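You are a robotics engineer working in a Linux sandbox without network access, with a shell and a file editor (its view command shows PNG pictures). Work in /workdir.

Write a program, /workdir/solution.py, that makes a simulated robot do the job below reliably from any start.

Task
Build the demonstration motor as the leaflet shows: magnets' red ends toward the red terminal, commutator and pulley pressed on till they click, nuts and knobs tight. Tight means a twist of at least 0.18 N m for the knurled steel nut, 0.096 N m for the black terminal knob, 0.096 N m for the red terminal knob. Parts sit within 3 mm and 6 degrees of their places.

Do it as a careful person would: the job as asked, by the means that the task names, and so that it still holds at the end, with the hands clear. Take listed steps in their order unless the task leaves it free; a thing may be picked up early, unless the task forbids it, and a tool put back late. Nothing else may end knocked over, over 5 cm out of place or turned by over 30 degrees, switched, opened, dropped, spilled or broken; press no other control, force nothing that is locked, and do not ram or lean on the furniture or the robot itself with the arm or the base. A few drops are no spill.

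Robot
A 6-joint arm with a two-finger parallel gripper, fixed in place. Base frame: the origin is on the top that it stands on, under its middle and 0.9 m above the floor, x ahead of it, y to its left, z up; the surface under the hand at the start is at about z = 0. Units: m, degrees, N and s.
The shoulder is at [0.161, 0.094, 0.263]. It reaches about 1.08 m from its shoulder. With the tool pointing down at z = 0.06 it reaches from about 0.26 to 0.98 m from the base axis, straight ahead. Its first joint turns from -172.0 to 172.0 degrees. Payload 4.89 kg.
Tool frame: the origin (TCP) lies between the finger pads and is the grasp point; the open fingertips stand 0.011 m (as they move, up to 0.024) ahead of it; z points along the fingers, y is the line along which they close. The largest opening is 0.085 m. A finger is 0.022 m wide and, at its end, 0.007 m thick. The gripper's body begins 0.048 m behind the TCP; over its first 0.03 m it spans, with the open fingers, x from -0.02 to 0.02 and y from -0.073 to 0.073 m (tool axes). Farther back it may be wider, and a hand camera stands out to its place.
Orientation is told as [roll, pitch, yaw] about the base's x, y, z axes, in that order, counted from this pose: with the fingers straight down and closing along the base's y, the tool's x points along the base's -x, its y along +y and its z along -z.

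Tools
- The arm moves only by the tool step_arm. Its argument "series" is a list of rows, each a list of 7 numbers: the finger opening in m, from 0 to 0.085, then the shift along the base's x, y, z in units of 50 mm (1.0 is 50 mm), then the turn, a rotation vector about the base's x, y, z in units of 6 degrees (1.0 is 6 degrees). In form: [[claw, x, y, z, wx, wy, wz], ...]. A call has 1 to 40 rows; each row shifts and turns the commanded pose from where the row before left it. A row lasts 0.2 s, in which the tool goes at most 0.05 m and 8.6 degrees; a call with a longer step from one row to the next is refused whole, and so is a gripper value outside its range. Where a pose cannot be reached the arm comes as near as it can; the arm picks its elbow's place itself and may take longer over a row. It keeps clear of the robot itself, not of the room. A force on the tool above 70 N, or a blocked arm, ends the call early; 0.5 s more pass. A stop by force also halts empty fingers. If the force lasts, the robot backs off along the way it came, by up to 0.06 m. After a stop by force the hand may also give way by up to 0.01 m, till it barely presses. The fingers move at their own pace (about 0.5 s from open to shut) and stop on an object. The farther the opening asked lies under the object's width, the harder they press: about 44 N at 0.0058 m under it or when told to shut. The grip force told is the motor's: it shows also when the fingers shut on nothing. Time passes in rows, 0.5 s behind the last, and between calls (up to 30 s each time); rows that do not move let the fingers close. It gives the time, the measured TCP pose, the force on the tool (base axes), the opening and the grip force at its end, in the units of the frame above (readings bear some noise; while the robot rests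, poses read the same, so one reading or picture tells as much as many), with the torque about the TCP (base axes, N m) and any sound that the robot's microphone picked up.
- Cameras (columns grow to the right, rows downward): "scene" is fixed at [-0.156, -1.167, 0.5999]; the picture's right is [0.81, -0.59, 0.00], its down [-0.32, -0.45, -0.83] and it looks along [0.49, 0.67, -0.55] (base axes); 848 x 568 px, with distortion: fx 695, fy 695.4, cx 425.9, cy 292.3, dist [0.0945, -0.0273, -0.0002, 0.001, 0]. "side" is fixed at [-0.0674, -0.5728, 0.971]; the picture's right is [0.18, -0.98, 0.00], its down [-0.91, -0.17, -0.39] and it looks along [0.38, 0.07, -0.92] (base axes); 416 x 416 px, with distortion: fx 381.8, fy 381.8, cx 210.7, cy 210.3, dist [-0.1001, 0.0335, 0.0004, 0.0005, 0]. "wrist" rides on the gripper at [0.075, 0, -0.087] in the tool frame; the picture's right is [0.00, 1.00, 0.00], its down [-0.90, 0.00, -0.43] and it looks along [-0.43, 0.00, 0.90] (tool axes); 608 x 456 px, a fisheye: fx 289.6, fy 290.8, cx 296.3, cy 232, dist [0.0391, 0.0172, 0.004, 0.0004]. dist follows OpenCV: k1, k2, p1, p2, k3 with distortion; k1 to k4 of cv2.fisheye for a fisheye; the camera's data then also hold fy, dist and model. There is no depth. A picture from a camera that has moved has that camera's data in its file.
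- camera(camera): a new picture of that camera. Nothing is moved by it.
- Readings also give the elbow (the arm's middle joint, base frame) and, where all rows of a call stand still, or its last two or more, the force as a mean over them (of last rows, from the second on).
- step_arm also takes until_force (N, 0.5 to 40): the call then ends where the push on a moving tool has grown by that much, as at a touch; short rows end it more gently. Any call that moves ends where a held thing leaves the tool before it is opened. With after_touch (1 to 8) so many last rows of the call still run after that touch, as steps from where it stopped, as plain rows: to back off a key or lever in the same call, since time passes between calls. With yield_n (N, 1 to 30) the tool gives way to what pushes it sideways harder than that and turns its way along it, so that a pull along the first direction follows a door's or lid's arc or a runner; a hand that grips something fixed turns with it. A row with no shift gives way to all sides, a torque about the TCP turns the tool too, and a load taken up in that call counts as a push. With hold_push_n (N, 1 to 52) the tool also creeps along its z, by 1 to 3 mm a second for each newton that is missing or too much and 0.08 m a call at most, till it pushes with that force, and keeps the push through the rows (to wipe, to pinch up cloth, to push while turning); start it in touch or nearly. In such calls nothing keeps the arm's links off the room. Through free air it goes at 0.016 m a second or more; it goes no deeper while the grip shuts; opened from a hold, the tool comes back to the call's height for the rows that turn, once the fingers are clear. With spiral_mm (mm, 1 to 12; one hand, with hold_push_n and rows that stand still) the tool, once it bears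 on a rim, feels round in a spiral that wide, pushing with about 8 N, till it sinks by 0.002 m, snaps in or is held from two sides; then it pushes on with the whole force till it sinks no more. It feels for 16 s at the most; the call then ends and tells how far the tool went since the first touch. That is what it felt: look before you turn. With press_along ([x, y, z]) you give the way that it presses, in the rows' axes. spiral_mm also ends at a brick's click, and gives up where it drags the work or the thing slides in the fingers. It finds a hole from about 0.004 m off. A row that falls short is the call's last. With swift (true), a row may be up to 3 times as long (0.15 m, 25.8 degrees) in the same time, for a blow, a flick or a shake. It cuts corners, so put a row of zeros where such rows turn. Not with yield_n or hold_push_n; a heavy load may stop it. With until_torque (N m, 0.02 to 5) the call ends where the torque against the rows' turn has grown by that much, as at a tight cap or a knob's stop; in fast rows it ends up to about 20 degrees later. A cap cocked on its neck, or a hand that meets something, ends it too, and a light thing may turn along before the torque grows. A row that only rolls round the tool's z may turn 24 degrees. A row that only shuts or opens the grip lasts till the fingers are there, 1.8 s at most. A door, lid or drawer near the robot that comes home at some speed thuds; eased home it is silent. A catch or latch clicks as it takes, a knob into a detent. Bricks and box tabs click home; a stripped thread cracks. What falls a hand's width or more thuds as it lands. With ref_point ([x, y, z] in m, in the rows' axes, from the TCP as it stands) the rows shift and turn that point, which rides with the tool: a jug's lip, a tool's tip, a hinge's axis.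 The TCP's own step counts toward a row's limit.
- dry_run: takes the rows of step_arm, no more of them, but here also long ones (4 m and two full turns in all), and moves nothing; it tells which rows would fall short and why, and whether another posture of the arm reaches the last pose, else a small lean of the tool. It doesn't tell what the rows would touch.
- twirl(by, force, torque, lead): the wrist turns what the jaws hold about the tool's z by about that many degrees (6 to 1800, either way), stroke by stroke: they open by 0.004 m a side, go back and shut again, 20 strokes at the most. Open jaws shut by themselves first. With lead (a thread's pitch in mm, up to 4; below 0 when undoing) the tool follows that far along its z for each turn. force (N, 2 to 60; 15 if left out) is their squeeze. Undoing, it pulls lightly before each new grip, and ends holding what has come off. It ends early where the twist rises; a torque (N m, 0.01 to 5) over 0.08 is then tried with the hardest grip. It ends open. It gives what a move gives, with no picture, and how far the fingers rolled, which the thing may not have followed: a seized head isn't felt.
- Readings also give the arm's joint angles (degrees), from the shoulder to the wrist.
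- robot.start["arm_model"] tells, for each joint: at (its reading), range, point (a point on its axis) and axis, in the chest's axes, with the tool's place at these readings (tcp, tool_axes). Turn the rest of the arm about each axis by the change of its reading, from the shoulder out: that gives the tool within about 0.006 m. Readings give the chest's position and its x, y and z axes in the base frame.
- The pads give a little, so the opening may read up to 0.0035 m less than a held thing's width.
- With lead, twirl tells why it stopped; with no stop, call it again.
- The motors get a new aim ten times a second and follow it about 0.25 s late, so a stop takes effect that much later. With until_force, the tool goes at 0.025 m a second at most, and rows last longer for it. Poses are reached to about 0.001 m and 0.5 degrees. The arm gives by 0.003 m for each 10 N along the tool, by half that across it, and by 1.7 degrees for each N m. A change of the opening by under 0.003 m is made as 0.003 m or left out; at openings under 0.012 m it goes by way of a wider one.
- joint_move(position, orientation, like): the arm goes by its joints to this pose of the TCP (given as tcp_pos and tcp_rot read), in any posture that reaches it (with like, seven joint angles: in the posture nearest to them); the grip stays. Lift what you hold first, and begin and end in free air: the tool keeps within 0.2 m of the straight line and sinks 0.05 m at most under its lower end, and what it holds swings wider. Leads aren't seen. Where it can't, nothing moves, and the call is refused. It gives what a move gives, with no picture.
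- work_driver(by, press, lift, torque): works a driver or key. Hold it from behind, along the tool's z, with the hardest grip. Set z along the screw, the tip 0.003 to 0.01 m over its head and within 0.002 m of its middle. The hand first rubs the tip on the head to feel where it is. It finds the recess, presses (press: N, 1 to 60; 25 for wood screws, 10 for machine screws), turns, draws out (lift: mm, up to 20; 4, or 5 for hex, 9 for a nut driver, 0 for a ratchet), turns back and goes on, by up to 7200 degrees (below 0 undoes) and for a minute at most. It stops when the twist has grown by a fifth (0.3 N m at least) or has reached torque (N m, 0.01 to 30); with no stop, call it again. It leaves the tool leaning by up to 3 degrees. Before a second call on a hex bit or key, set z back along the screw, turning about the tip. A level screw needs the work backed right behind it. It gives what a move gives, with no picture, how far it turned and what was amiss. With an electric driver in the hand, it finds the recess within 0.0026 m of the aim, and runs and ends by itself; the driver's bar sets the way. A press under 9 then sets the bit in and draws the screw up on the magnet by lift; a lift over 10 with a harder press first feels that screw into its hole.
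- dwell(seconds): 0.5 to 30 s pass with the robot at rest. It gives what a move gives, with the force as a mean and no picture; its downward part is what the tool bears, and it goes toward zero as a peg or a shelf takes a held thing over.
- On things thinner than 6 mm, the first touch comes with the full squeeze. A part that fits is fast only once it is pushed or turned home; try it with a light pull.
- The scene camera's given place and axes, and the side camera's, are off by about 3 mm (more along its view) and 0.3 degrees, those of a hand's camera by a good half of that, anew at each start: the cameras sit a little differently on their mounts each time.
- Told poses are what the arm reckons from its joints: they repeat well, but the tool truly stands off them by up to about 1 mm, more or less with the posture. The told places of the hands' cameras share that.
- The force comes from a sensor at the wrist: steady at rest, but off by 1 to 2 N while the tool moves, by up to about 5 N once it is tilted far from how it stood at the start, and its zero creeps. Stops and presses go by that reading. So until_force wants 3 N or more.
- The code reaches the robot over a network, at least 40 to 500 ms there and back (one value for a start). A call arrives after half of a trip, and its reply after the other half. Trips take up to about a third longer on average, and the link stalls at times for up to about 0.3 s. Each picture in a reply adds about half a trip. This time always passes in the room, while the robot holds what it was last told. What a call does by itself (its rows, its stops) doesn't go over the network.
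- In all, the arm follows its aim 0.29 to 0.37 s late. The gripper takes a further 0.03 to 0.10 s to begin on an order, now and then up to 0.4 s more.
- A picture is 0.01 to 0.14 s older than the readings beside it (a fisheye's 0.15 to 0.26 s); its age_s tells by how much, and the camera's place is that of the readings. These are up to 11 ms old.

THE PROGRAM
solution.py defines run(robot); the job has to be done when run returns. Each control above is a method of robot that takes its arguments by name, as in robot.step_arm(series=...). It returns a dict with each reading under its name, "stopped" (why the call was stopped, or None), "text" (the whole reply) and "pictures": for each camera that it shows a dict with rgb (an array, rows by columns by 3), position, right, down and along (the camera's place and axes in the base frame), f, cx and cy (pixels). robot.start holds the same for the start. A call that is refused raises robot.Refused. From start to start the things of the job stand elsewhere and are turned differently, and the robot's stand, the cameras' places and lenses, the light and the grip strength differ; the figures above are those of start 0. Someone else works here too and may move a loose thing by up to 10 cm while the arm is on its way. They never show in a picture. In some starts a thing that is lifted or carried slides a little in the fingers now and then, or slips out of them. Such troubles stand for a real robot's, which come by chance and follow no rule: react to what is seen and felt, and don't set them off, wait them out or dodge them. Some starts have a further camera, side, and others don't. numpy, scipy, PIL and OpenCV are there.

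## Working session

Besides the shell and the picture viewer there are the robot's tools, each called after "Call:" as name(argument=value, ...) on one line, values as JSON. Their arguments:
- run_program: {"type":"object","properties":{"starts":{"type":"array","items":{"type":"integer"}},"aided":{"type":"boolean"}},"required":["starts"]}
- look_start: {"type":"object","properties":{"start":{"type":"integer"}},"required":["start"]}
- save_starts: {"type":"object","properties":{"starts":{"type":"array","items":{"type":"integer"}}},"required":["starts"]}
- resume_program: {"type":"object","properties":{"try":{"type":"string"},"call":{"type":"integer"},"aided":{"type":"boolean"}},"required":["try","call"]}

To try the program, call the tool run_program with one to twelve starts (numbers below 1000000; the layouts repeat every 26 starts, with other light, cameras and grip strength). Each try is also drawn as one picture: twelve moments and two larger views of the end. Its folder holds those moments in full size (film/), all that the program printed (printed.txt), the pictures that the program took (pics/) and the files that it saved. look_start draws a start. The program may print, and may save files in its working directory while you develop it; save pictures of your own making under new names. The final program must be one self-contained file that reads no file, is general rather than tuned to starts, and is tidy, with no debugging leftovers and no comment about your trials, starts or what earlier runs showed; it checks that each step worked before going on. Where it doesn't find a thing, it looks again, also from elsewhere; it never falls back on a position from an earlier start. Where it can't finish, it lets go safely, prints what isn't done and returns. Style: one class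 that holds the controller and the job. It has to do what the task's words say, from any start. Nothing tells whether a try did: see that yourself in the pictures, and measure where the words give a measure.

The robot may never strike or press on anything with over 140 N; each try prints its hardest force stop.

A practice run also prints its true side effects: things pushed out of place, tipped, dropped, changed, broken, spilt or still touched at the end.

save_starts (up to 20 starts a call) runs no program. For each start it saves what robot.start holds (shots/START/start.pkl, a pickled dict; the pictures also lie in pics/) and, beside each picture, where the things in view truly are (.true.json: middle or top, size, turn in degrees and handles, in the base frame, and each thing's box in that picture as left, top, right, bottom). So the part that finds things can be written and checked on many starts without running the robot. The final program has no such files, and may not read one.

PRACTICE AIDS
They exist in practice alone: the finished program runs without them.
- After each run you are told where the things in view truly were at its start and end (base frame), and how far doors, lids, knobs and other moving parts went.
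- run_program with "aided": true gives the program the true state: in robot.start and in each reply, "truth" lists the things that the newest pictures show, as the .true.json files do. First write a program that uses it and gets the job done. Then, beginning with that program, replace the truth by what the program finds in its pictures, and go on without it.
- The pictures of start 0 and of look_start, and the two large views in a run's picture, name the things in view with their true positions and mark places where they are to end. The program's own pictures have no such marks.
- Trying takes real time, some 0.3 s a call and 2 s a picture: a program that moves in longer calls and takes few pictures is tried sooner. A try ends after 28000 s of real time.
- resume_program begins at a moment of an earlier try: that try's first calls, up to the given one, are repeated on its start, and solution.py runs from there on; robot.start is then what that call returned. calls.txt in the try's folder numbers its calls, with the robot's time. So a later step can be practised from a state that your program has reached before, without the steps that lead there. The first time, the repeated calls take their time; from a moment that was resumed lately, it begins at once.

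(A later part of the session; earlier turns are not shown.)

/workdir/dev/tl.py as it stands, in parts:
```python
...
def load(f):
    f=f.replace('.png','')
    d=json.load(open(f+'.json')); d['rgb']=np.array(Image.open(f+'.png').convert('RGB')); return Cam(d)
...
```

View /tmp/v.png

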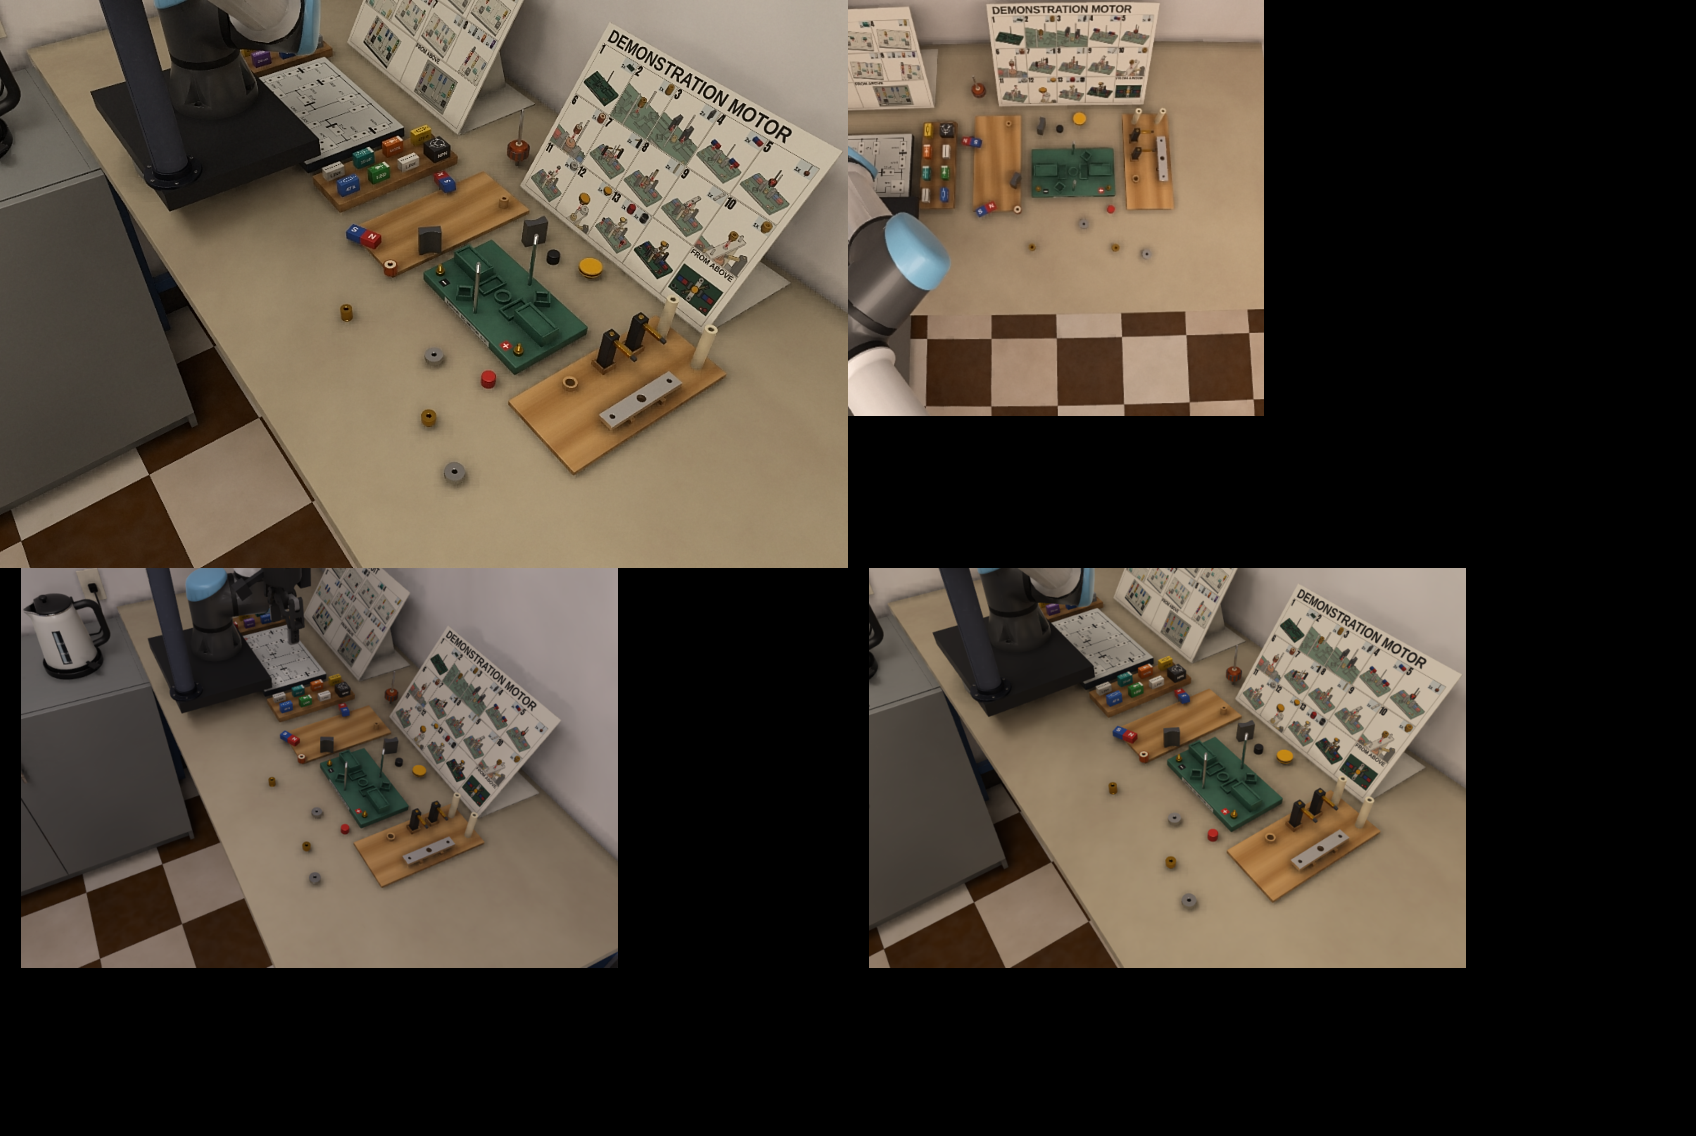

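```bash
cd /workdir; ls; ls dev runs; cat dev/hdr.py dev/p1_geom.py
```

```text
dev
pics
runs
shots
solution.py
start0
dev:
base.pkl
dimfit.py
fitb2.py
fitbase.py
fitparts.py
hdr.py
p1_geom.py
survey0.py
tl.py

runs:
003_start7
004_start0
005_start1
005_start2
005_start3
005_start4
005_start5
005_start6
006_start0
007_start0
008_start27
008_start28
008_start31
008_start33
008_start35
008_start39
008_start41
008_start45
008_start46
008_start48
008_start49
008_start50
from collections import namedtuple
from functools import lru_cache

import cv2
import numpy as np
from scipy.spatial import ConvexHull
from scipy.spatial.transform import Rotation

MM = 0.001
UP = np.array([0.0, 0.0, 1.0])


# ---------------------------------------------------------------- poses

def frame(place=(0, 0, 0), turn=(0, 0, 0)):
    """4 x 4 pose from a place and a rotation vector in degrees."""
    pose = np.eye(4)
    pose[:3, :3] = cv2.Rodrigues(np.radians(np.asarray(turn, float)))[0]
    pose[:3, 3] = place
    return pose


def flat(x=0.0, y=0.0, z=0.0, yaw=0.0):
    return frame((x, y, z), (0, 0, yaw))


def inverse(pose):
    return np.linalg.inv(pose)


def apply(pose, points):
    return np.asarray(points, float) @ pose[:3, :3].T + pose[:3, 3]


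def shifted(pose, by):
    moved = pose.copy()
    moved[:3, 3] += by
    return moved


def turned(pose, turn, about):
    """The pose turned by a rotation vector (degrees) about a point."""
    return frame(about, turn) @ frame(-np.asarray(about, float)) @ pose


def turn_between(a, b):
    return Rotation.from_matrix(b[:3, :3] @ a[:3, :3].T).as_rotvec(degrees=True)


def yaw_of(pose):
    return np.degrees(np.arctan2(pose[1, 0], pose[0, 0]))


def tilt_of(pose):
    return np.degrees(np.arccos(np.clip(pose[2, 2], -1, 1)))


def wrapped(angle):
    return (angle + 180) % 360 - 180


def norm(v):
    return np.linalg.norm(v, axis=-1)


def unit(v):
    return v / (norm(v)[..., None] + 1e-12)


def sphere(count):
    """Directions spread evenly over the sphere."""
    k = np.arange(count) + 0.5
    z = 1 - 2 * k / count
    a = k * np.pi * (3 - np.sqrt(5))
    return np.c_[np.sqrt(1 - z * z) * np.cos(a), np.sqrt(1 - z * z) * np.sin(a), z]


# ---------------------------------------------------------------- shapes (drawn in mm)

Prism = namedtuple("Prism", "outline low high paint cap pose")


def prism(outline, low, high, paint, cap=None, at=(0, 0, 0), turn=(0, 0, 0)):
    return Prism(np.asarray(outline, float) * MM, low * MM, high * MM, paint, cap or paint,
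                 frame(np.asarray(at) * MM, turn))


def rod(diameter, low, high, paint, sides=24, **where):
    a = np.arange(sides) * 2 * np.pi / sides
    return prism(np.c_[np.cos(a), np.sin(a)] * diameter / 2, low, high, paint, **where)


def block(length, width, low, high, paint, **where):
    corners = np.array([[1, 1], [-1, 1], [-1, -1], [1, -1]]) * [length / 2, width / 2]
    return prism(corners, low, high, paint, **where)


def spot(diameter, height, paint, facing=1, **where):
    """A round mark on a face that looks up (or down)."""
    low, high = sorted((height - 0.5 * facing, height + 0.1 * facing))
    return rod(diameter, low, high, paint, sides=16, **where)


def fence(length, width, wall, low, high, paint, at=(0, 0, 0), yaw=0.0):
    """Four walls round a pocket of this inner size."""
    place = flat(*at, yaw)
    walls = []
    for side in (1, -1):
        walls.append(block(wall, width + 2 * wall, low, high, paint, turn=(0, 0, yaw),
                           at=apply(place, (side * (length + wall) / 2, 0, 0))))
        walls.append(block(length + wall, wall, low, high - 0.05, paint, turn=(0, 0, yaw),
                           at=apply(place, (0, side * (width + wall) / 2, 0))))
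    return walls


class Shape:
    """A rigid body made of prisms, with samples of its edges and of its painted faces."""

    def __init__(self, prisms, step=1.5):
        self.prisms = prisms
        planes = [self.bounding_planes(p) for p in prisms]
        self.planes = np.vstack(planes)
        self.first_plane = np.cumsum([0] + [len(p) for p in planes[:-1]])
        self.edges = self.outer([self.edge_samples(p, step * MM) for p in prisms])
        self.faces = self.outer([self.face_samples(p, step * MM) for p in prisms])
        points = self.edges["point"]
        self.low, self.high = points.min(0), points.max(0)
        self.middle = (self.low + self.high) / 2
        self.radius = norm(points - self.middle).max()

    @staticmethod
    def bounding_planes(p):
        hull = ConvexHull(p.outline).equations
        normals = np.vstack([np.c_[hull[:, :2], np.zeros(len(hull))], UP, -UP]) @ p.pose[:3, :3].T
        return np.c_[normals, np.r_[hull[:, 2], -p.high, p.low] - normals @ p.pose[:3, 3]]

    @staticmethod
    def spread(length, step):
        count = max(1, int(round(length / step)))
        return (np.arange(count) + 0.5) / count

    @classmethod
    def edge_samples(cls, p, step):
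        corners = np.c_[p.outline, np.zeros(len(p.outline))]
        sides = np.roll(corners, -1, 0) - corners
        outward = unit(np.cross(sides, UP))
        rows = []
        for i, (corner, side) in enumerate(zip(corners, sides)):
            for start, run, left, right in ((corner + p.high * UP, side, outward[i], UP),
                                            (corner + p.low * UP, side, outward[i], -UP),
                                            (corner + p.low * UP, (p.high - p.low) * UP, outward[i - 1], outward[i])):
                t = cls.spread(norm(run), step)
                rows += [np.r_[start + k * run, run / len(t), left, right] for k in t]
        rows = np.array(rows)
        turn = p.pose[:3, :3].T
        return dict(point=apply(p.pose, rows[:, :3]), run=rows[:, 3:6] @ turn,
                    left=rows[:, 6:9] @ turn, right=rows[:, 9:] @ turn)

    @classmethod
    def face_samples(cls, p, step):
        corners = np.c_[p.outline, np.zeros(len(p.outline))]
        points, areas, paints = [], [], []
        heights = p.low + (p.high - p.low) * cls.spread(p.high - p.low, step)
        for corner, side in zip(corners, np.roll(corners, -1, 0) - corners):
            t = cls.spread(norm(side), step)
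            points += [corner + k * side + z * UP for k in t for z in heights]
            count = len(t) * len(heights)
            areas += [np.cross(side, UP) * (p.high - p.low) / count] * count
            paints += [p.paint] * count
        low, size = p.outline.min(0), np.ptp(p.outline, axis=0)
        contour = (p.outline / MM).astype(np.float32)
        grid = [low + size * (a, b) for a in cls.spread(size[0], step) for b in cls.spread(size[1], step)]
        grid = [g for g in grid if cv2.pointPolygonTest(contour, tuple(g / MM), False) > 0]
        for z, facing in ((p.high, 1), (p.low, -1)):
            points += [np.r_[g, z] for g in grid]
            areas += [facing * UP * cv2.contourArea(contour) * MM * MM / len(grid)] * len(grid)
            paints += [p.cap] * len(grid)
        return dict(point=apply(p.pose, points), area=np.array(areas) @ p.pose[:3, :3].T, paint=np.array(paints))

    def outer(self, samples):
        """Joins the prisms' samples and drops those that lie inside another prism."""
        owner = np.concatenate([np.full(len(s["point"]), i) for i, s in enumerate(samples)])
        joined = {key: np.concatenate([s[key] for s in samples]) for key in samples[0]}
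        depth = self.prism_distances(joined["point"])
        depth[np.arange(len(owner)), owner] = 1
        keep = depth.min(1) > -0.02 * MM
        return {key: value[keep] for key, value in dict(joined, owner=owner).items()}

    def prism_distances(self, points):
        return np.maximum.reduceat(points @ self.planes[:, :3].T + self.planes[:, 3], self.first_plane, axis=1)

    def distance(self, points):
        """Lower bound of each point's distance from the body; negative inside."""
        return self.prism_distances(points).min(1)

    def hides(self, points, eye, owner=None, margin=-0.3 * MM):
        """Which of the points the body, grown by margin, hides from the eye."""
        if not len(points):
            return np.zeros(0, bool)
        height = points @ self.planes[:, :3].T + self.planes[:, 3] - margin
        climb = (eye - points) @ self.planes[:, :3].T
        crossing = -height / np.where(np.abs(climb) < 1e-9, 1e-9, climb)
        falling = climb <= -1e-9
        enter = np.maximum.reduceat(np.where(falling, crossing, 0.0), self.first_plane, axis=1)
        leave = np.minimum.reduceat(np.where(falling, 1.0, crossing), self.first_plane, axis=1)
        through = np.maximum(enter, 0) < np.minimum(leave, 1)
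        if owner is not None:
            through[np.arange(len(points)), owner] = False
        return through.any(1)

    def drawn_edges(self, eye):
        """Indices of the edge samples that show as an outline or a crease from the eye."""
        e = self.edges
        sight = eye - e["point"]
        left, right = (sight * e["left"]).sum(1) > 0, (sight * e["right"]).sum(1) > 0
        sharp = (e["left"] * e["right"]).sum(1) < 0.85
        drawn = np.flatnonzero((left != right) | (sharp & left & right))
        return drawn[~self.hides(e["point"][drawn], eye, e["owner"][drawn])]
```

```bash
cd /workdir; cat dev/tl.py dev/survey0.py; cat dev/dimfit.py
```

```text
import numpy as np, cv2, json, glob
from PIL import Image
class Cam:
    def __init__(s,d):
        s.d=d; s.rgb=d['rgb']; s.o=np.array(d['position'],float)
        R=np.array([d['right'],d['down'],d['along']],float).T
        u,_,v=np.linalg.svd(R); s.R=u@v
        s.f=np.array([d['f'],d.get('fy',d['f'])]); s.c=np.array([d['cx'],d['cy']]); s.k=np.array(d.get('dist',[0]*5),float); s.fish=d.get('model')=='fisheye'
    def proj(s,P):
        q=(np.asarray(P,float)-s.o)@s.R
        if s.fish:
            r=np.hypot(q[...,0],q[...,1])+1e-12; t=np.arctan2(r,q[...,2]); t2=t*t
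            g=t*(1+t2*(s.k[0]+t2*(s.k[1]+t2*(s.k[2]+t2*s.k[3]))))/r
            return q[...,:2]*g[...,None]*s.f+s.c
        x,y=q[...,0]/q[...,2],q[...,1]/q[...,2]; r2=x*x+y*y; k1,k2,p1,p2,k3=s.k
        g=1+r2*(k1+r2*(k2+r2*k3))
        return np.stack([x*g+2*p1*x*y+p2*(r2+2*x*x),y*g+p1*(r2+2*y*y)+2*p2*x*y],-1)*s.f+s.c
    def ray(s,uv):
        uv=np.asarray(uv,float).reshape(-1,1,2); K=np.array([[s.f[0],0,s.c[0]],[0,s.f[1],s.c[1]],[0,0,1]])
        n=(cv2.fisheye.undistortPoints(uv,K,s.k) if s.fish else cv2.undistortPoints(uv,K,s.k)).reshape(-1,2)
        d=np.c_[n,np.ones(len(n))]@s.R.T
        return d/np.linalg.norm(d,axis=1)[:,None]
    def hit(s,uv,z):
        d=s.ray(uv); return s.o+d*((z-s.o[2])/d[:,2])[:,None]
def load(f):
    f=f.replace('.png','')
    d=json.load(open(f+'.json')); d['rgb']=np.array(Image.open(f+'.png').convert('RGB')); return Cam(d)
def tri(obs):
    A=np.zeros((3,3));b=np.zeros(3)
    for c,uv in obs:
        d=c.ray(uv)[0]; M=np.eye(3)-np.outer(d,d); A+=M; b+=M@c.o
    return np.linalg.solve(A,b)
def plane(c,o,ex,ey,ur,vr,res,grid=0.01):
    """picture of a plane; u to the right, v upward"""
    u=np.arange(ur[0],ur[1],res); v=np.arange(vr[1],vr[0],-res)
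    P=np.array(o)+u[None,:,None]*np.array(ex)+v[:,None,None]*np.array(ey)
    m=c.proj(P).astype(np.float32)
    im=cv2.remap(c.rgb,m[...,0],m[...,1],cv2.INTER_CUBIC)
    if grid:
        ov=im.copy()
        for g in np.arange(np.ceil(ur[0]/grid),ur[1]/grid):
            x=int(round((g*grid-ur[0])/res)); cv2.line(ov,(x,0),(x,len(v)),(0,255,255),1); cv2.putText(im,'%d'%round(g*grid*1000),(x+1,10),0,0.35,(255,0,255),1); cv2.putText(ov,'%d'%round(g*grid*1000),(x+1,10),0,0.35,(255,0,255),1)
        for g in np.arange(np.ceil(vr[0]/grid),vr[1]/grid):
            y=int(round((vr[1]-g*grid)/res)); cv2.line(ov,(0,y),(len(u),y),(0,255,255),1); cv2.putText(im,'%d'%round(g*grid*1000),(1,y-1),0,0.35,(255,0,255),1); cv2.putText(ov,'%d'%round(g*grid*1000),(1,y-1),0,0.35,(255,0,255),1)
        im=cv2.addWeighted(im,0.75,ov,0.25,0)
    return im
def save(im,f='/tmp/v.png'): Image.fromarray(im).save(f)
def tile(ims,n):
    h=max(i.shape[0] for i in ims);w=max(i.shape[1] for i in ims)
    M=np.zeros((h*((len(ims)+n-1)//n),w*n,3),np.uint8)
    for k,i in enumerate(ims): M[k//n*h:k//n*h+i.shape[0],k%n*w:k%n*w+i.shape[1]]=i
    return M
def findbase(pics):
    g=np.arange(-1.1,1.1,0.004); P=np.stack(np.meshgrid(g,g)+[np.full((len(g),len(g)),0.02)],-1) if isinstance(np.meshgrid(g,g),list) else np.stack(list(np.meshgrid(g,g))+[np.full((len(g),len(g)),0.02)],-1)
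    G=[];Rd=[]
    for d in pics.values():
        c=Cam(d); im=cv2.GaussianBlur(c.rgb.astype(np.float32),(0,0),1)+4
        ok=unit(P-c.o)@c.R[:,2]>0.6; m=np.where(ok[...,None],c.proj(P),-9).astype(np.float32)
        G.append(cv2.remap(((im[...,1]>1.2*im[...,0])&(im[...,1]>1.03*im[...,2])).astype(np.float32),m[...,0],m[...,1],1))
        Rd.append(cv2.remap((im[...,0]>1.7*np.maximum(im[...,1],im[...,2])).astype(np.float32)*(im[...,2]>0.7*im[...,1]),m[...,0],m[...,1],1))
    G=np.sum(G,0);Rd=np.sum(Rd,0); best=(-1e9,)
    for yaw in range(0,180,3):
        k=np.mgrid[-45:46,-45:46][::-1].transpose(1,2,0)*0.004@flat(yaw=yaw)[:2,:2]; e=np.max(np.abs(k)-[.115,.068],-1)
        S=cv2.filter2D(G,-1,np.where(e<0,1,np.where(e<0.03,-0.7,0)).astype(np.float32)); _,v,_,l=cv2.minMaxLoc(S)
        if v>best[0]: best=(v,g[l[0]],g[l[1]],yaw)
    Ts=[flat(best[1],best[2],0,best[3]+a) for a in (0,180)]
    def red(T):
        i=((apply(T,[.076,-.054,0])[:2]+1.1)/0.004).astype(int); return Rd[i[1]-3:i[1]+4,i[0]-3:i[0]+4].sum()
    print('base',best,[red(T) for T in Ts]); return max(Ts,key=red)
DOWN=np.diag([-1.,1,-1,1])
def run(robot):
    B=findbase(robot.start['pictures']); log=dict(B=B,views=[],am=robot.start['arm_model'])
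    st={'r':robot.start}
    def cur():
        T=np.eye(4); T[:3,:3]=Rotation.from_euler('xyz',st['r']['tcp_rot'],degrees=True).as_matrix(); T[:3,3]=st['r']['tcp_pos']; return T@DOWN
    def go(*Ts):
        a=cur(); rows=[]
        for T in Ts:
            d=T[:3,3]-a[:3,3]; rv=turn_between(a,T); n=int(max(1,np.ceil(norm(d)/0.045),np.ceil(norm(rv)/8))); rows+=[[0.085,*(d/n/.05),*(rv/n/6)]]*n; a=T
        rows+=[[0.085,0,0,0,0,0,0]]
        for i in range(0,len(rows),40):
            st['r']=r=robot.step_arm(series=rows[i:i+40])
            if 'short' in r['text'] or r['stopped']: print([l for l in r['text'].split('\n') if 'short' in l],r['stopped'])
    def at(x,y,z,yaw):
        T=B@flat(x,y,z,90+yaw)@DOWN
        while True:
            v=T[:2,3]-[.06,0]; r=norm(v); j1=np.degrees(np.arctan2(v[1],v[0])-np.arcsin(.134/r))
            if r>0.88: T[:2,3]-=v/r*0.005
            elif r<0.33: T[:2,3]+=v/r*0.005
            elif j1<-105: T[:2,3]+=np.array([-v[1],v[0]])/r*0.005
            else: return T
    a=cur(); a[2,3]=0.36; t=at(0,-0.06,0.36,0)
    go(a,t)
    for x,y,z,yaw in [(0,-.06,.26,0),(0,.03,.17,0),(0,0,.17,-80),(0,0,.17,70),(-.12,-.13,.19,0),(.08,-.15,.19,0),(.26,-.15,.19,0),(.33,-.02,.19,-30),(.28,.11,.19,-30),(.13,.10,.19,0),(-.05,.11,.19,0),(-.2,.02,.19,0),(-.24,.13,.19,0)]:
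        go(at(x,y,z,yaw)); d=dict(robot.camera(camera='wrist')['pictures']['wrist']); d['tool']=cur(); log['views'].append(d)
    import pickle; pickle.dump(log,open('log.pkl','wb'))
import pickle,sys
exec(open('/workdir/dev/hdr.py').read()+open('/workdir/dev/p1_geom.py').read())
from tl import *
L=pickle.load(open('/workdir/runs/006_start0/log.pkl','rb'))
import os
def mk(d,off=None):
    c=Cam(d); c.img=cv2.GaussianBlur(c.rgb.astype(np.float32),(0,0),0.5); c.o0,c.R0=c.o.copy(),c.R.copy()
    dark=(c.rgb.max(2)<70).astype(np.uint8)
    c.mask=np.ones(dark.shape,bool)
    if c.fish:
        ref=Cam(L['open85']).rgb.max(2)<95; ref[:270]=0
        ref=cv2.morphologyEx(ref.astype(np.uint8),cv2.MORPH_CLOSE,np.ones((15,15)))
        yy,xx=np.mgrid[:456,:608]
        c.mask=(cv2.dilate(ref,np.ones((11,11)))==0)&(np.hypot(xx-296,yy-232)<315)
        if off is not None: setoff(c,off)
    return c
def setoff(c,off):
    c.o=c.o0+c.R0@off[:3]; c.R=c.R0@cv2.Rodrigues(off[3:])[0]
def measure(sh,T,c,reach,occ=()):
    eye=apply(inverse(T),c.o); i=sh.drawn_edges(eye)
    X=apply(T,sh.edges['point'][i]); 
    ok=np.ones(len(i),bool)
    for s2,T2 in occ: ok&=~s2.hides(apply(inverse(T2),X),apply(inverse(T2),c.o))
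    uv=c.proj(X); t=c.proj(X+sh.edges['run'][i]@T[:3,:3].T)-uv; w=norm(t); n=unit(t)[:,::-1]*[1,-1]
    ok&=(uv[:,0]>4)&(uv[:,0]<c.rgb.shape[1]-5)&(uv[:,1]>4)&(uv[:,1]<c.rgb.shape[0]-5)
    ok[ok]&=c.mask[uv[ok,1].astype(int),uv[ok,0].astype(int)]
    i,uv,n,w=i[ok],uv[ok],n[ok],w[ok]
    if not len(i): return i,uv,n,w
    s=np.arange(-reach-1,reach+1.01,0.25)
    q=(uv[:,None]+s[None,:,None]*n[:,None]).astype(np.float32)
    pr=cv2.remap(c.img,q[...,0],q[...,1],cv2.INTER_CUBIC)
    g=norm(pr[:,4:]-pr[:,:-4]); s=s[2:-2]
    pk=(g[:,1:-1]>=g[:,:-2])&(g[:,1:-1]>g[:,2:])
    sc=np.where(pk,np.sqrt(g[:,1:-1])*np.exp(-0.5*(s[1:-1]/reach*1.5)**2),0); k=sc.argmax(1)+1; a=np.arange(len(k))
    den=g[a,k-1]-2*g[a,k]+g[a,k+1]; d=s[k]+0.125*(g[a,k-1]-g[a,k+1])/np.minimum(den,-1e-6)*(sc.max(1)>0)
    w=np.minimum(w,3)*np.clip((g[a,k]-5)/20,0,1)*(sc.max(1)>0)
    return i,uv+d[:,None]*n,n,w
def dimfit(build,dims,free,T,cams,off=None,fitcam=False,dof=(1,1,1,0,0,1),sched=(5,4,3,2,2,1.5,1.5),occ=(),step=1.5,verbose=True):
    dims=dict(dims); off=np.zeros(6) if off is None else off.copy(); T=T.copy()
    for reach in sched:
        sh=Shape(build(dims),step)
        for c in cams:
            if c.fish: setoff(c,off)
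        M=[measure(sh,T,c,reach,occ) for c in cams]
        def res(P,T): return np.concatenate([((c.proj(apply(T,P[m[0]]))-m[1])*m[2]).sum(1) for c,m in zip(cams,M)])
        P=sh.edges['point']; r=res(P,T); w=np.concatenate([m[3] for m in M]); J=[]; pri=[]
        for k in range(6):
            d=np.zeros(6); d[k]=1e-5; J.append((res(P,shifted(turned(T,np.degrees(d[3:]),T[:3,3]),d[:3]))-r)/1e-5*dof[k]); pri.append(1e2)
        for k in range(6):
            d=off.copy(); d[k]+=1e-5
            [setoff(c,d) for c in cams if c.fish]; J.append((res(P,T)-r)/1e-5*fitcam); pri.append(1e5 if k<3 else 3e4)
        [setoff(c,off) for c in cams if c.fish]
        for k in free:
            for h in (1e-3,-1e-3):
                P2=Shape(build(dict(dims,**{k:dims[k]+h})),step).edges['point']
                if P2.shape==P.shape and np.abs(P2-P).max()<1e-4: break
            else: P2=P
            J.append((res(P2,T)-r)/h); pri.append(0.3)
        J=np.array(J).T; x=np.zeros(J.shape[1])
        for it in range(5):
            ww=w/(1+((r+J@x)/(0.25*reach))**2); H=J.T@(J*ww[:,None])+np.diag(pri); x=np.linalg.solve(H,-J.T@(ww*r))
        T=shifted(turned(T,np.degrees(x[3:6]),T[:3,3]),x[:3]); off+=x[6:12]
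        for k,v in zip(free,x[12:]): dims[k]+=v
    sd=np.sqrt(np.diag(np.linalg.inv(H)))*0.7
    if verbose: print('rms %.2f'%np.sqrt((ww*r*r).sum()/ww.sum()),'pos',(T[:3,3]*1000).round(2),'yaw %.2f tilt %.2f'%(yaw_of(T),tilt_of(T)),'off',(off[:3]*1000).round(2),np.degrees(off[3:]).round(3),'\n  ',' '.join('%s=%.2f(%.2f)'%(k,dims[k],s) for k,s in zip(free,sd[12:])))
    return dims,T,off,Shape(build(dims),step)
def overlay(sh,T,c,size=500,pad=12,gam=0.75):
    i=sh.drawn_edges(apply(inverse(T),c.o)); uv=c.proj(apply(T,sh.edges['point'][i]))
    lo,hi=np.maximum(uv.min(0)-pad,0),np.minimum(uv.max(0)+pad,c.rgb.shape[1::-1]); z=size/max(hi-lo); 
    im=cv2.warpAffine((255*(c.rgb/255.)**gam).astype(np.uint8),np.array([[z,0,-lo[0]*z],[0,z,-lo[1]*z]]),tuple(int(v) for v in (hi-lo)*z),flags=cv2.INTER_CUBIC)
    for p in (uv-lo)*z: cv2.circle(im,tuple(int(v*16) for v in p),14,(255,0,255),-1,cv2.LINE_AA,4)
    return im
```

```bash
cd /workdir; cat dev/fitbase.py dev/fitb2.py dev/fitparts.py; cat start0/pics/000_scene.true.json 2>/dev/null | head -50; python -c "
import json
t=json.load(open('shots/0/pics/'+sorted([f for f in __import__('os').listdir('shots/0/pics') if 'true' in f])[0]))
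for x in t if isinstance(t,list) else t.items(): print(x)
"; ls shots/0 shots/0/pics
```

```text
from dimfit import *
def base(d):
    g='green'; top=d['top']; P=[block(d['L'],d['W'],0,top,g)]
    P+=[rod(d['ringo'],top-1,d['ringh'],g),spot(d['ringi'],d['ringh'],g)]
    for s in (1,-1):
        P+=fence(d['shl'],d['shw'],d['wall'],top-1,d['shh'],g,at=(s*d['shx'],0,0))
        P+=fence(d['ml'],d['mw'],d['wall'],top-1,d['mh'],g,at=(s*d['mx'],0,0))
        P+=[block(d['ml']+1,d['mw']+1,top-1,d['mf'],g,at=(s*d['mx'],0,0))]
        P+=fence(d['bl'],d['bl'],d['wall'],top-1,d['bh'],g,at=(s*d['bx'],s*d['by'],0),yaw=d['ba'])
        P+=[rod(d['sd'],top-1,d['sh'],'steel',sides=12,at=(0,s*d['sy'],0))]
        P+=[rod(d['td'],top-1,d['th'],'brass',at=(s*d['tx'],d['ty'],0)),rod(d['pd'],top,d['ph'],'brass',sides=12,at=(s*d['tx'],d['ty'],0))]
        P+=[block(d['lab'],d['lab'],top-1,top+.1,'red',at=(s*d['lx'],d['ly'],0))]
    return P
D=dict(top=16,L=232,W=136,ringo=26,ringi=20,ringh=21,shl=18,shw=38,wall=3,shh=21,shx=29.5,ml=57,mw=24,mh=39,mf=35,mx=74,bl=18,bh=27,bx=38,by=45,ba=50,sd=6,sh=120,sy=52,td=14,th=23,tx=96,ty=-50,pd=5,ph=36,lab=14,lx=78,ly=-55)
if __name__=='__main__':
    cams=[mk(L[n]) for n in ('base0','base1','base2','base3','base4','baseside1')]+[mk(load('/workdir/runs/004_start0/pics/%03d_wrist'%k).d) for k in (5,11,13)]
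    T=flat(0.281,-0.526,0,-90)
    d,T,off,sh=dimfit(base,D,[],T,cams,fitcam=True,sched=(8,6,4,3),step=3)
    d,T,off,sh=dimfit(base,D,[k for k in D if k!='top'],T,cams,off,fitcam=True,sched=(3,2.5,2,1.5,1.5),step=3)
    pickle.dump((d,T,off),open('base.pkl','wb'))
    save(tile([overlay(sh,T,cams[k],1400) for k in (6,5)],1))
from dimfit import *
from fitbase import base
d,T,off=pickle.load(open('base.pkl','rb'))
cams=[mk(L[n]) for n in ('base0','base1','base2','base3','base4','baseside1','tray2')]+[mk(load('/workdir/runs/004_start0/pics/%03d_wrist'%k).d) for k in (5,11,13)]
T[2,3]=0.004
d,T,off,sh=dimfit(base,d,[k for k in d if k not in('top','mf')],T,cams,off+[0,-.0007,-.0014,0,0,0],fitcam=True,dof=(1,1,0,0,0,1),sched=(2.5,2,1.5,1.5),step=3)
pickle.dump((d,T,off),open('base.pkl','wb'))
T[2,3]=0
c=cams[6]; c.rgb=(255*(c.rgb/255.)**0.7).astype(np.uint8)
a=plane(c,apply(T,[0.115,0,0]),T[:3,1],UP,(-0.075,0.0),(-0.005,0.05),0.00012,0.005)
c=mk(L['tray0'],off); b=plane(c,[0.32,-0.74,0.009],[0,-1,0],[1,0,0],(-0.08,0.08),(-0.16,0.16),0.0004,0.01)
c=mk(L['comm0'],off);c=mk(load('/workdir/runs/004_start0/pics/000_wrist').d,off); e=plane(c,[0.35,-0.25,0.009],[0,-1,0],[1,0,0],(-0.16,0.16),(-0.16,0.16),0.0004,0.02)
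save(np.hstack([b,e]));save(a,'/tmp/v2.png')
from dimfit import *
_,TB,off=pickle.load(open('base.pkl','rb'))
ALL={n:mk(L[n],off) for n in L if L[n]['model']=='fisheye' and (not n.startswith('open') or n=='open85') and n not in('baseside0','baseside2','baseside3','bush0','pulley2')}
for k in (2,5,8,11,13,17,20,23,26,28,31): ALL['x%d'%k]=mk(load('/workdir/runs/004_start0/pics/%03d_wrist'%k).d,off)
def near(p,n=8,maxd=0.3):
    o=[]
    for k,c in ALL.items():
        u=c.proj(np.array(p)); d=norm(c.o-p)
        if 25<u[0]<580 and 25<u[1]<430 and c.mask[int(u[1]),int(u[0])] and d<maxd: o.append((d,k))
    return [ALL[k] for d,k in sorted(o)[:n]]
def shoe(d):
    a=np.linspace(-1,1,9)*d['cw']/2; R=((d['cw']/2)**2+d['dp']**2)/(2*d['dp'])
    arc=[(-d['t']/2+np.sqrt(R*R-y*y)-(R-d['dp']),y) for y in a[::-1]]
    return [prism([(d['t']/2,-d['w']/2),(d['t']/2,d['w']/2),(-d['t']/2,d['w']/2)]+arc+[(-d['t']/2,-d['w']/2)],0,d['h'],'iron')]
def cyl(d): return [rod(d['d'],0,d['h'],'a')]+([spot(d['hole'],d['h'],'b')] if 'hole' in d else [])
def step2(d): return [rod(d['d'],d['h0'],d['h'],'a'),rod(d['d0'],0,d['h0']+.5,'a'),spot(d['hole'],d['h'],'b')]
def comm(d): return [rod(d['d'],0,d['h'],'a'),spot(d['w'],d['h'],'b'),spot(d['hole'],d['h']+.1,'b')]
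def mag(d): return [block(d['l']/2,d['w'],0,d['h'],'a',at=(s*d['l']/4,0,0)) for s in (1,-1)]
def rotor(d): return [rod(d['s'],0,d['h'],'a',sides=12),rod(d['d'],d['z0'],d['z1'],'a'),rod(d['d2'],d['z2'],d['z3'],'a'),rod(d['d3'],d['z1'],d['z4'],'a')]
def pulley(d): return [rod(d['d'],d['z1'],d['h'],'a'),rod(d['d'],d['z2'],d['z3'],'a'),rod(d['g'],d['z2']+1,d['h']-1,'a'),rod(d['d0'],0,d['z3'],'a')]
def brush(d): return [block(d['a'],d['a'],0,d['h'],'a'),block(d['l'],d['w'],d['z0'],d['z1'],'b',at=(-d['l']/2,0,0)),block(d['l2']-d['l']+1,d['w2'],d['z0']-.3,d['z1']+.3,'b',at=(-(d['l']-1+d['l2'])/2,0,0)),spot(d['sc'],d['h']+0.4,'b')]
def bridge(d): return [block(d['w'],d['l'],0,d['h'],'a'),spot(d['c'],d['h'],'b')]+[spot(d['e'],d['h'],'b',at=(0,s*d['y'],0)) for s in (1,-1)]
J=dict(
shoe=(shoe,dict(t=14,w=36,h=46,cw=28,dp=4.5),flat(.268,-.273,.009,-56)),
shoe2=(shoe,dict(t=14,w=36,h=46,cw=28,dp=4.5),flat(.451,-.469,0,133)),
cup=(cyl,dict(d=17,h=20,hole=6.5),flat(.419,-.575,0)),
knob=(cyl,dict(d=20,h=17),flat(.379,-.624,0)),
bush=(step2,dict(d=20,h=18,h0=6,d0=11,hole=6.5),flat(.105,-.584,0)),
nut=(step2,dict(d=26,h=13,h0=3.5,d0=13,hole=6.5),flat(.289,-.876,0)),
comm=(comm,dict(d=22,h=16,w=18,hole=7),flat(.377,-.234,0)),
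mag=(mag,dict(l=54,w=22,h=16),flat(.344,-.366,.009,119)),
rotor=(rotor,dict(s=6,h=118,d=40,z0=22,z1=40,d2=34,z2=18,z3=45,d3=10,z4=48),flat(.431,-.624,0)),
pulley=(pulley,dict(d=36,h=18,z1=15,z2=8,z3=11,g=28,d0=14),flat(.039,-.373,0)),
pillar=(cyl,dict(d=16,h=78,hole=7),flat(.432,-.704,.009)),
pillar2=(cyl,dict(d=16,h=78,hole=7),flat(.432,-.770,.009)),
brush=(brush,dict(a=16,h=66,l=38,w=5,z0=55,z1=62,l2=46,w2=5,sc=7),flat(.325,-.699,.009,90)),
brush2=(brush,dict(a=16,h=66,l=38,w=5,z0=55,z1=62,l2=46,w2=5,sc=7),flat(.379,-.699,.009,90)),
bridge=(bridge,dict(w=24,l=128,h=8,c=13,e=7,y=52),flat(.317,-.775,.018,-90)))
if __name__=='__main__':
  ims=[]
  for n in sys.argv[1:]:
    b,d,T=J[n]; cams=near(apply(T,[0,0,0.015])); print(n,len(cams))
    yaw=int(n[:3] in('sho','mag','bru','bri'))
    _,T,_,sh=dimfit(b,d,[],T,cams,off,dof=(1,1,0,0,0,yaw),sched=(6,4),verbose=False)
    d,T,_,sh=dimfit(b,d,list(d),T,cams,off,dof=(1,1,0,0,0,yaw),sched=(4,3,2,2,1.5,1.5))
    el=[abs(unit(c.o-T[:3,3])[2]) for c in cams]
    ims+=[overlay(sh,T,cams[0],280,6),overlay(sh,T,cams[int(np.argmin(el[1:]))+1],280,6)]
  save(tile(ims,6))
('time_s', 0.0)
('things', [{'name': 'bearing cup', 'centre': [0.419, -0.575, 0.01], 'size': [0.018, 0.018, 0.02], 'yaw': 103.0, 'tilt': 0, 'foot_top_z': [0.0, 0.02], 'box': [500, 316, 514, 334]}, {'name': 'wound rotor', 'centre': [0.431, -0.624, 0.059], 'size': [0.04, 0.04, 0.118], 'yaw': 177.0, 'tilt': 0, 'foot_top_z': [0.0, 0.118], 'box': [523, 273, 553, 346]}, {'name': 'pole shoe', 'centre': [0.451, -0.469, 0.023], 'size': [0.016, 0.036, 0.046], 'yaw': 133.0, 'tilt': 0, 'foot_top_z': [0.0, 0.046], 'box': [471, 261, 485, 298]}, {'name': 'bar magnet', 'centre': [0.438, -0.261, 0.017], 'size': [0.055, 0.022, 0.016], 'yaw': -151.0, 'tilt': 0, 'foot_top_z': [0.009, 0.025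], 'box': [384, 222, 409, 246]}, {'name': 'brush holder', 'centre': [0.379, -0.718, 0.043], 'size': [0.054, 0.016, 0.068], 'yaw': 90.0, 'tilt': 0, 'foot_top_z': [0.009, 0.077], 'box': [540, 336, 580, 383]}, {'name': 'bridge pillar', 'centre': [0.432, -0.704, 0.048], 'size': [0.016, 0.015, 0.078], 'yaw': -90.0, 'tilt': 0, 'foot_top_z': [0.009, 0.087], 'box': [573, 318, 593, 373]}, {'name': 'pole shoe', 'centre': [0.268, -0.273, 0.032], 'size': [0.016, 0.036, 0.046], 'yaw': -56.0, 'tilt': 0, 'foot_top_z': [0.009, 0.055], 'box': [302, 239, 323, 275]}, {'name': 'bar magnet', 'centre': [0.344, -0.366, 0.017], 'size': [0.055, 0.022, 0.016], 'yaw': 119.0, 'tilt': 0, 'foot_top_z': [0.009, 0.025], 'box': [366, 265, 402, 287]}, {'name': 'brush holder', 'centre': [0.325, -0.718, 0.043], 'size': [0.054, 0.016, 0.068], 'yaw': 90.0, 'tilt': 0, 'foot_top_z': [0.009, 0.077], 'box': [507, 351, 548, 399]}, {'name': 'bridge pillar', 'centre': [0.432, -0.77, 0.048], 'size': [0.016, 0.015, 0.078], 'yaw': -90.0, 'tilt': 0, 'foot_top_z': [0.009, 0.087], 'box': [611, 343, 635, 401]}, {'name': 'bearing bridge', 'centre': [0.317, -0.775, 0.022], 'size': [0.024, 0.128, 0.008], 'yaw': -90.0, 'tilt': 0, 'foot_top_z': [0.018, 0.026], 'box': [507, 398, 603, 462]}, {'name': 'flanged bush', 'centre': [0.105, -0.584, 0.009], 'size': [0.02, 0.019, 0.018], 'yaw': -44.0, 'tilt': 0, 'foot_top_z': [0.0, 0.018], 'box': [308, 407, 326, 427]}, {'name': 'copper commutator', 'centre': [0.377, -0.234, 0.008], 'size': [0.022, 0.021, 0.016], 'yaw': -118.0, 'tilt': 0, 'foot_top_z': [0.0, 0.016], 'box': [353, 235, 366, 248]}, {'name': 'knurled steel nut', 'centre': [0.289, -0.876, 0.007], 'size': [0.026, 0.025, 0.013], 'yaw': -49.0, 'tilt': 0, 'foot_top_z': [0.0, 0.013], 'box': [591, 492, 619, 519]}, {'name': 'black terminal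 knob', 'centre': [0.379, -0.624, 0.009], 'size': [0.02, 0.02, 0.017], 'yaw': -27.0, 'tilt': 0, 'foot_top_z': [0.0, 0.017], 'box': [501, 344, 516, 362]}, {'name': 'knurled steel nut', 'centre': [0.363, -0.885, 0.007], 'size': [0.026, 0.025, 0.013], 'yaw': -80.0, 'tilt': 0, 'foot_top_z': [0.0, 0.013], 'box': [644, 467, 671, 492]}])
shots/0:
pics
start.pkl

shots/0/pics:
000_scene.json
000_scene.png
000_scene.true.json
000_side.json
000_side.png
000_side.true.json
000_wrist.json
000_wrist.png
000_wrist.true.json
```

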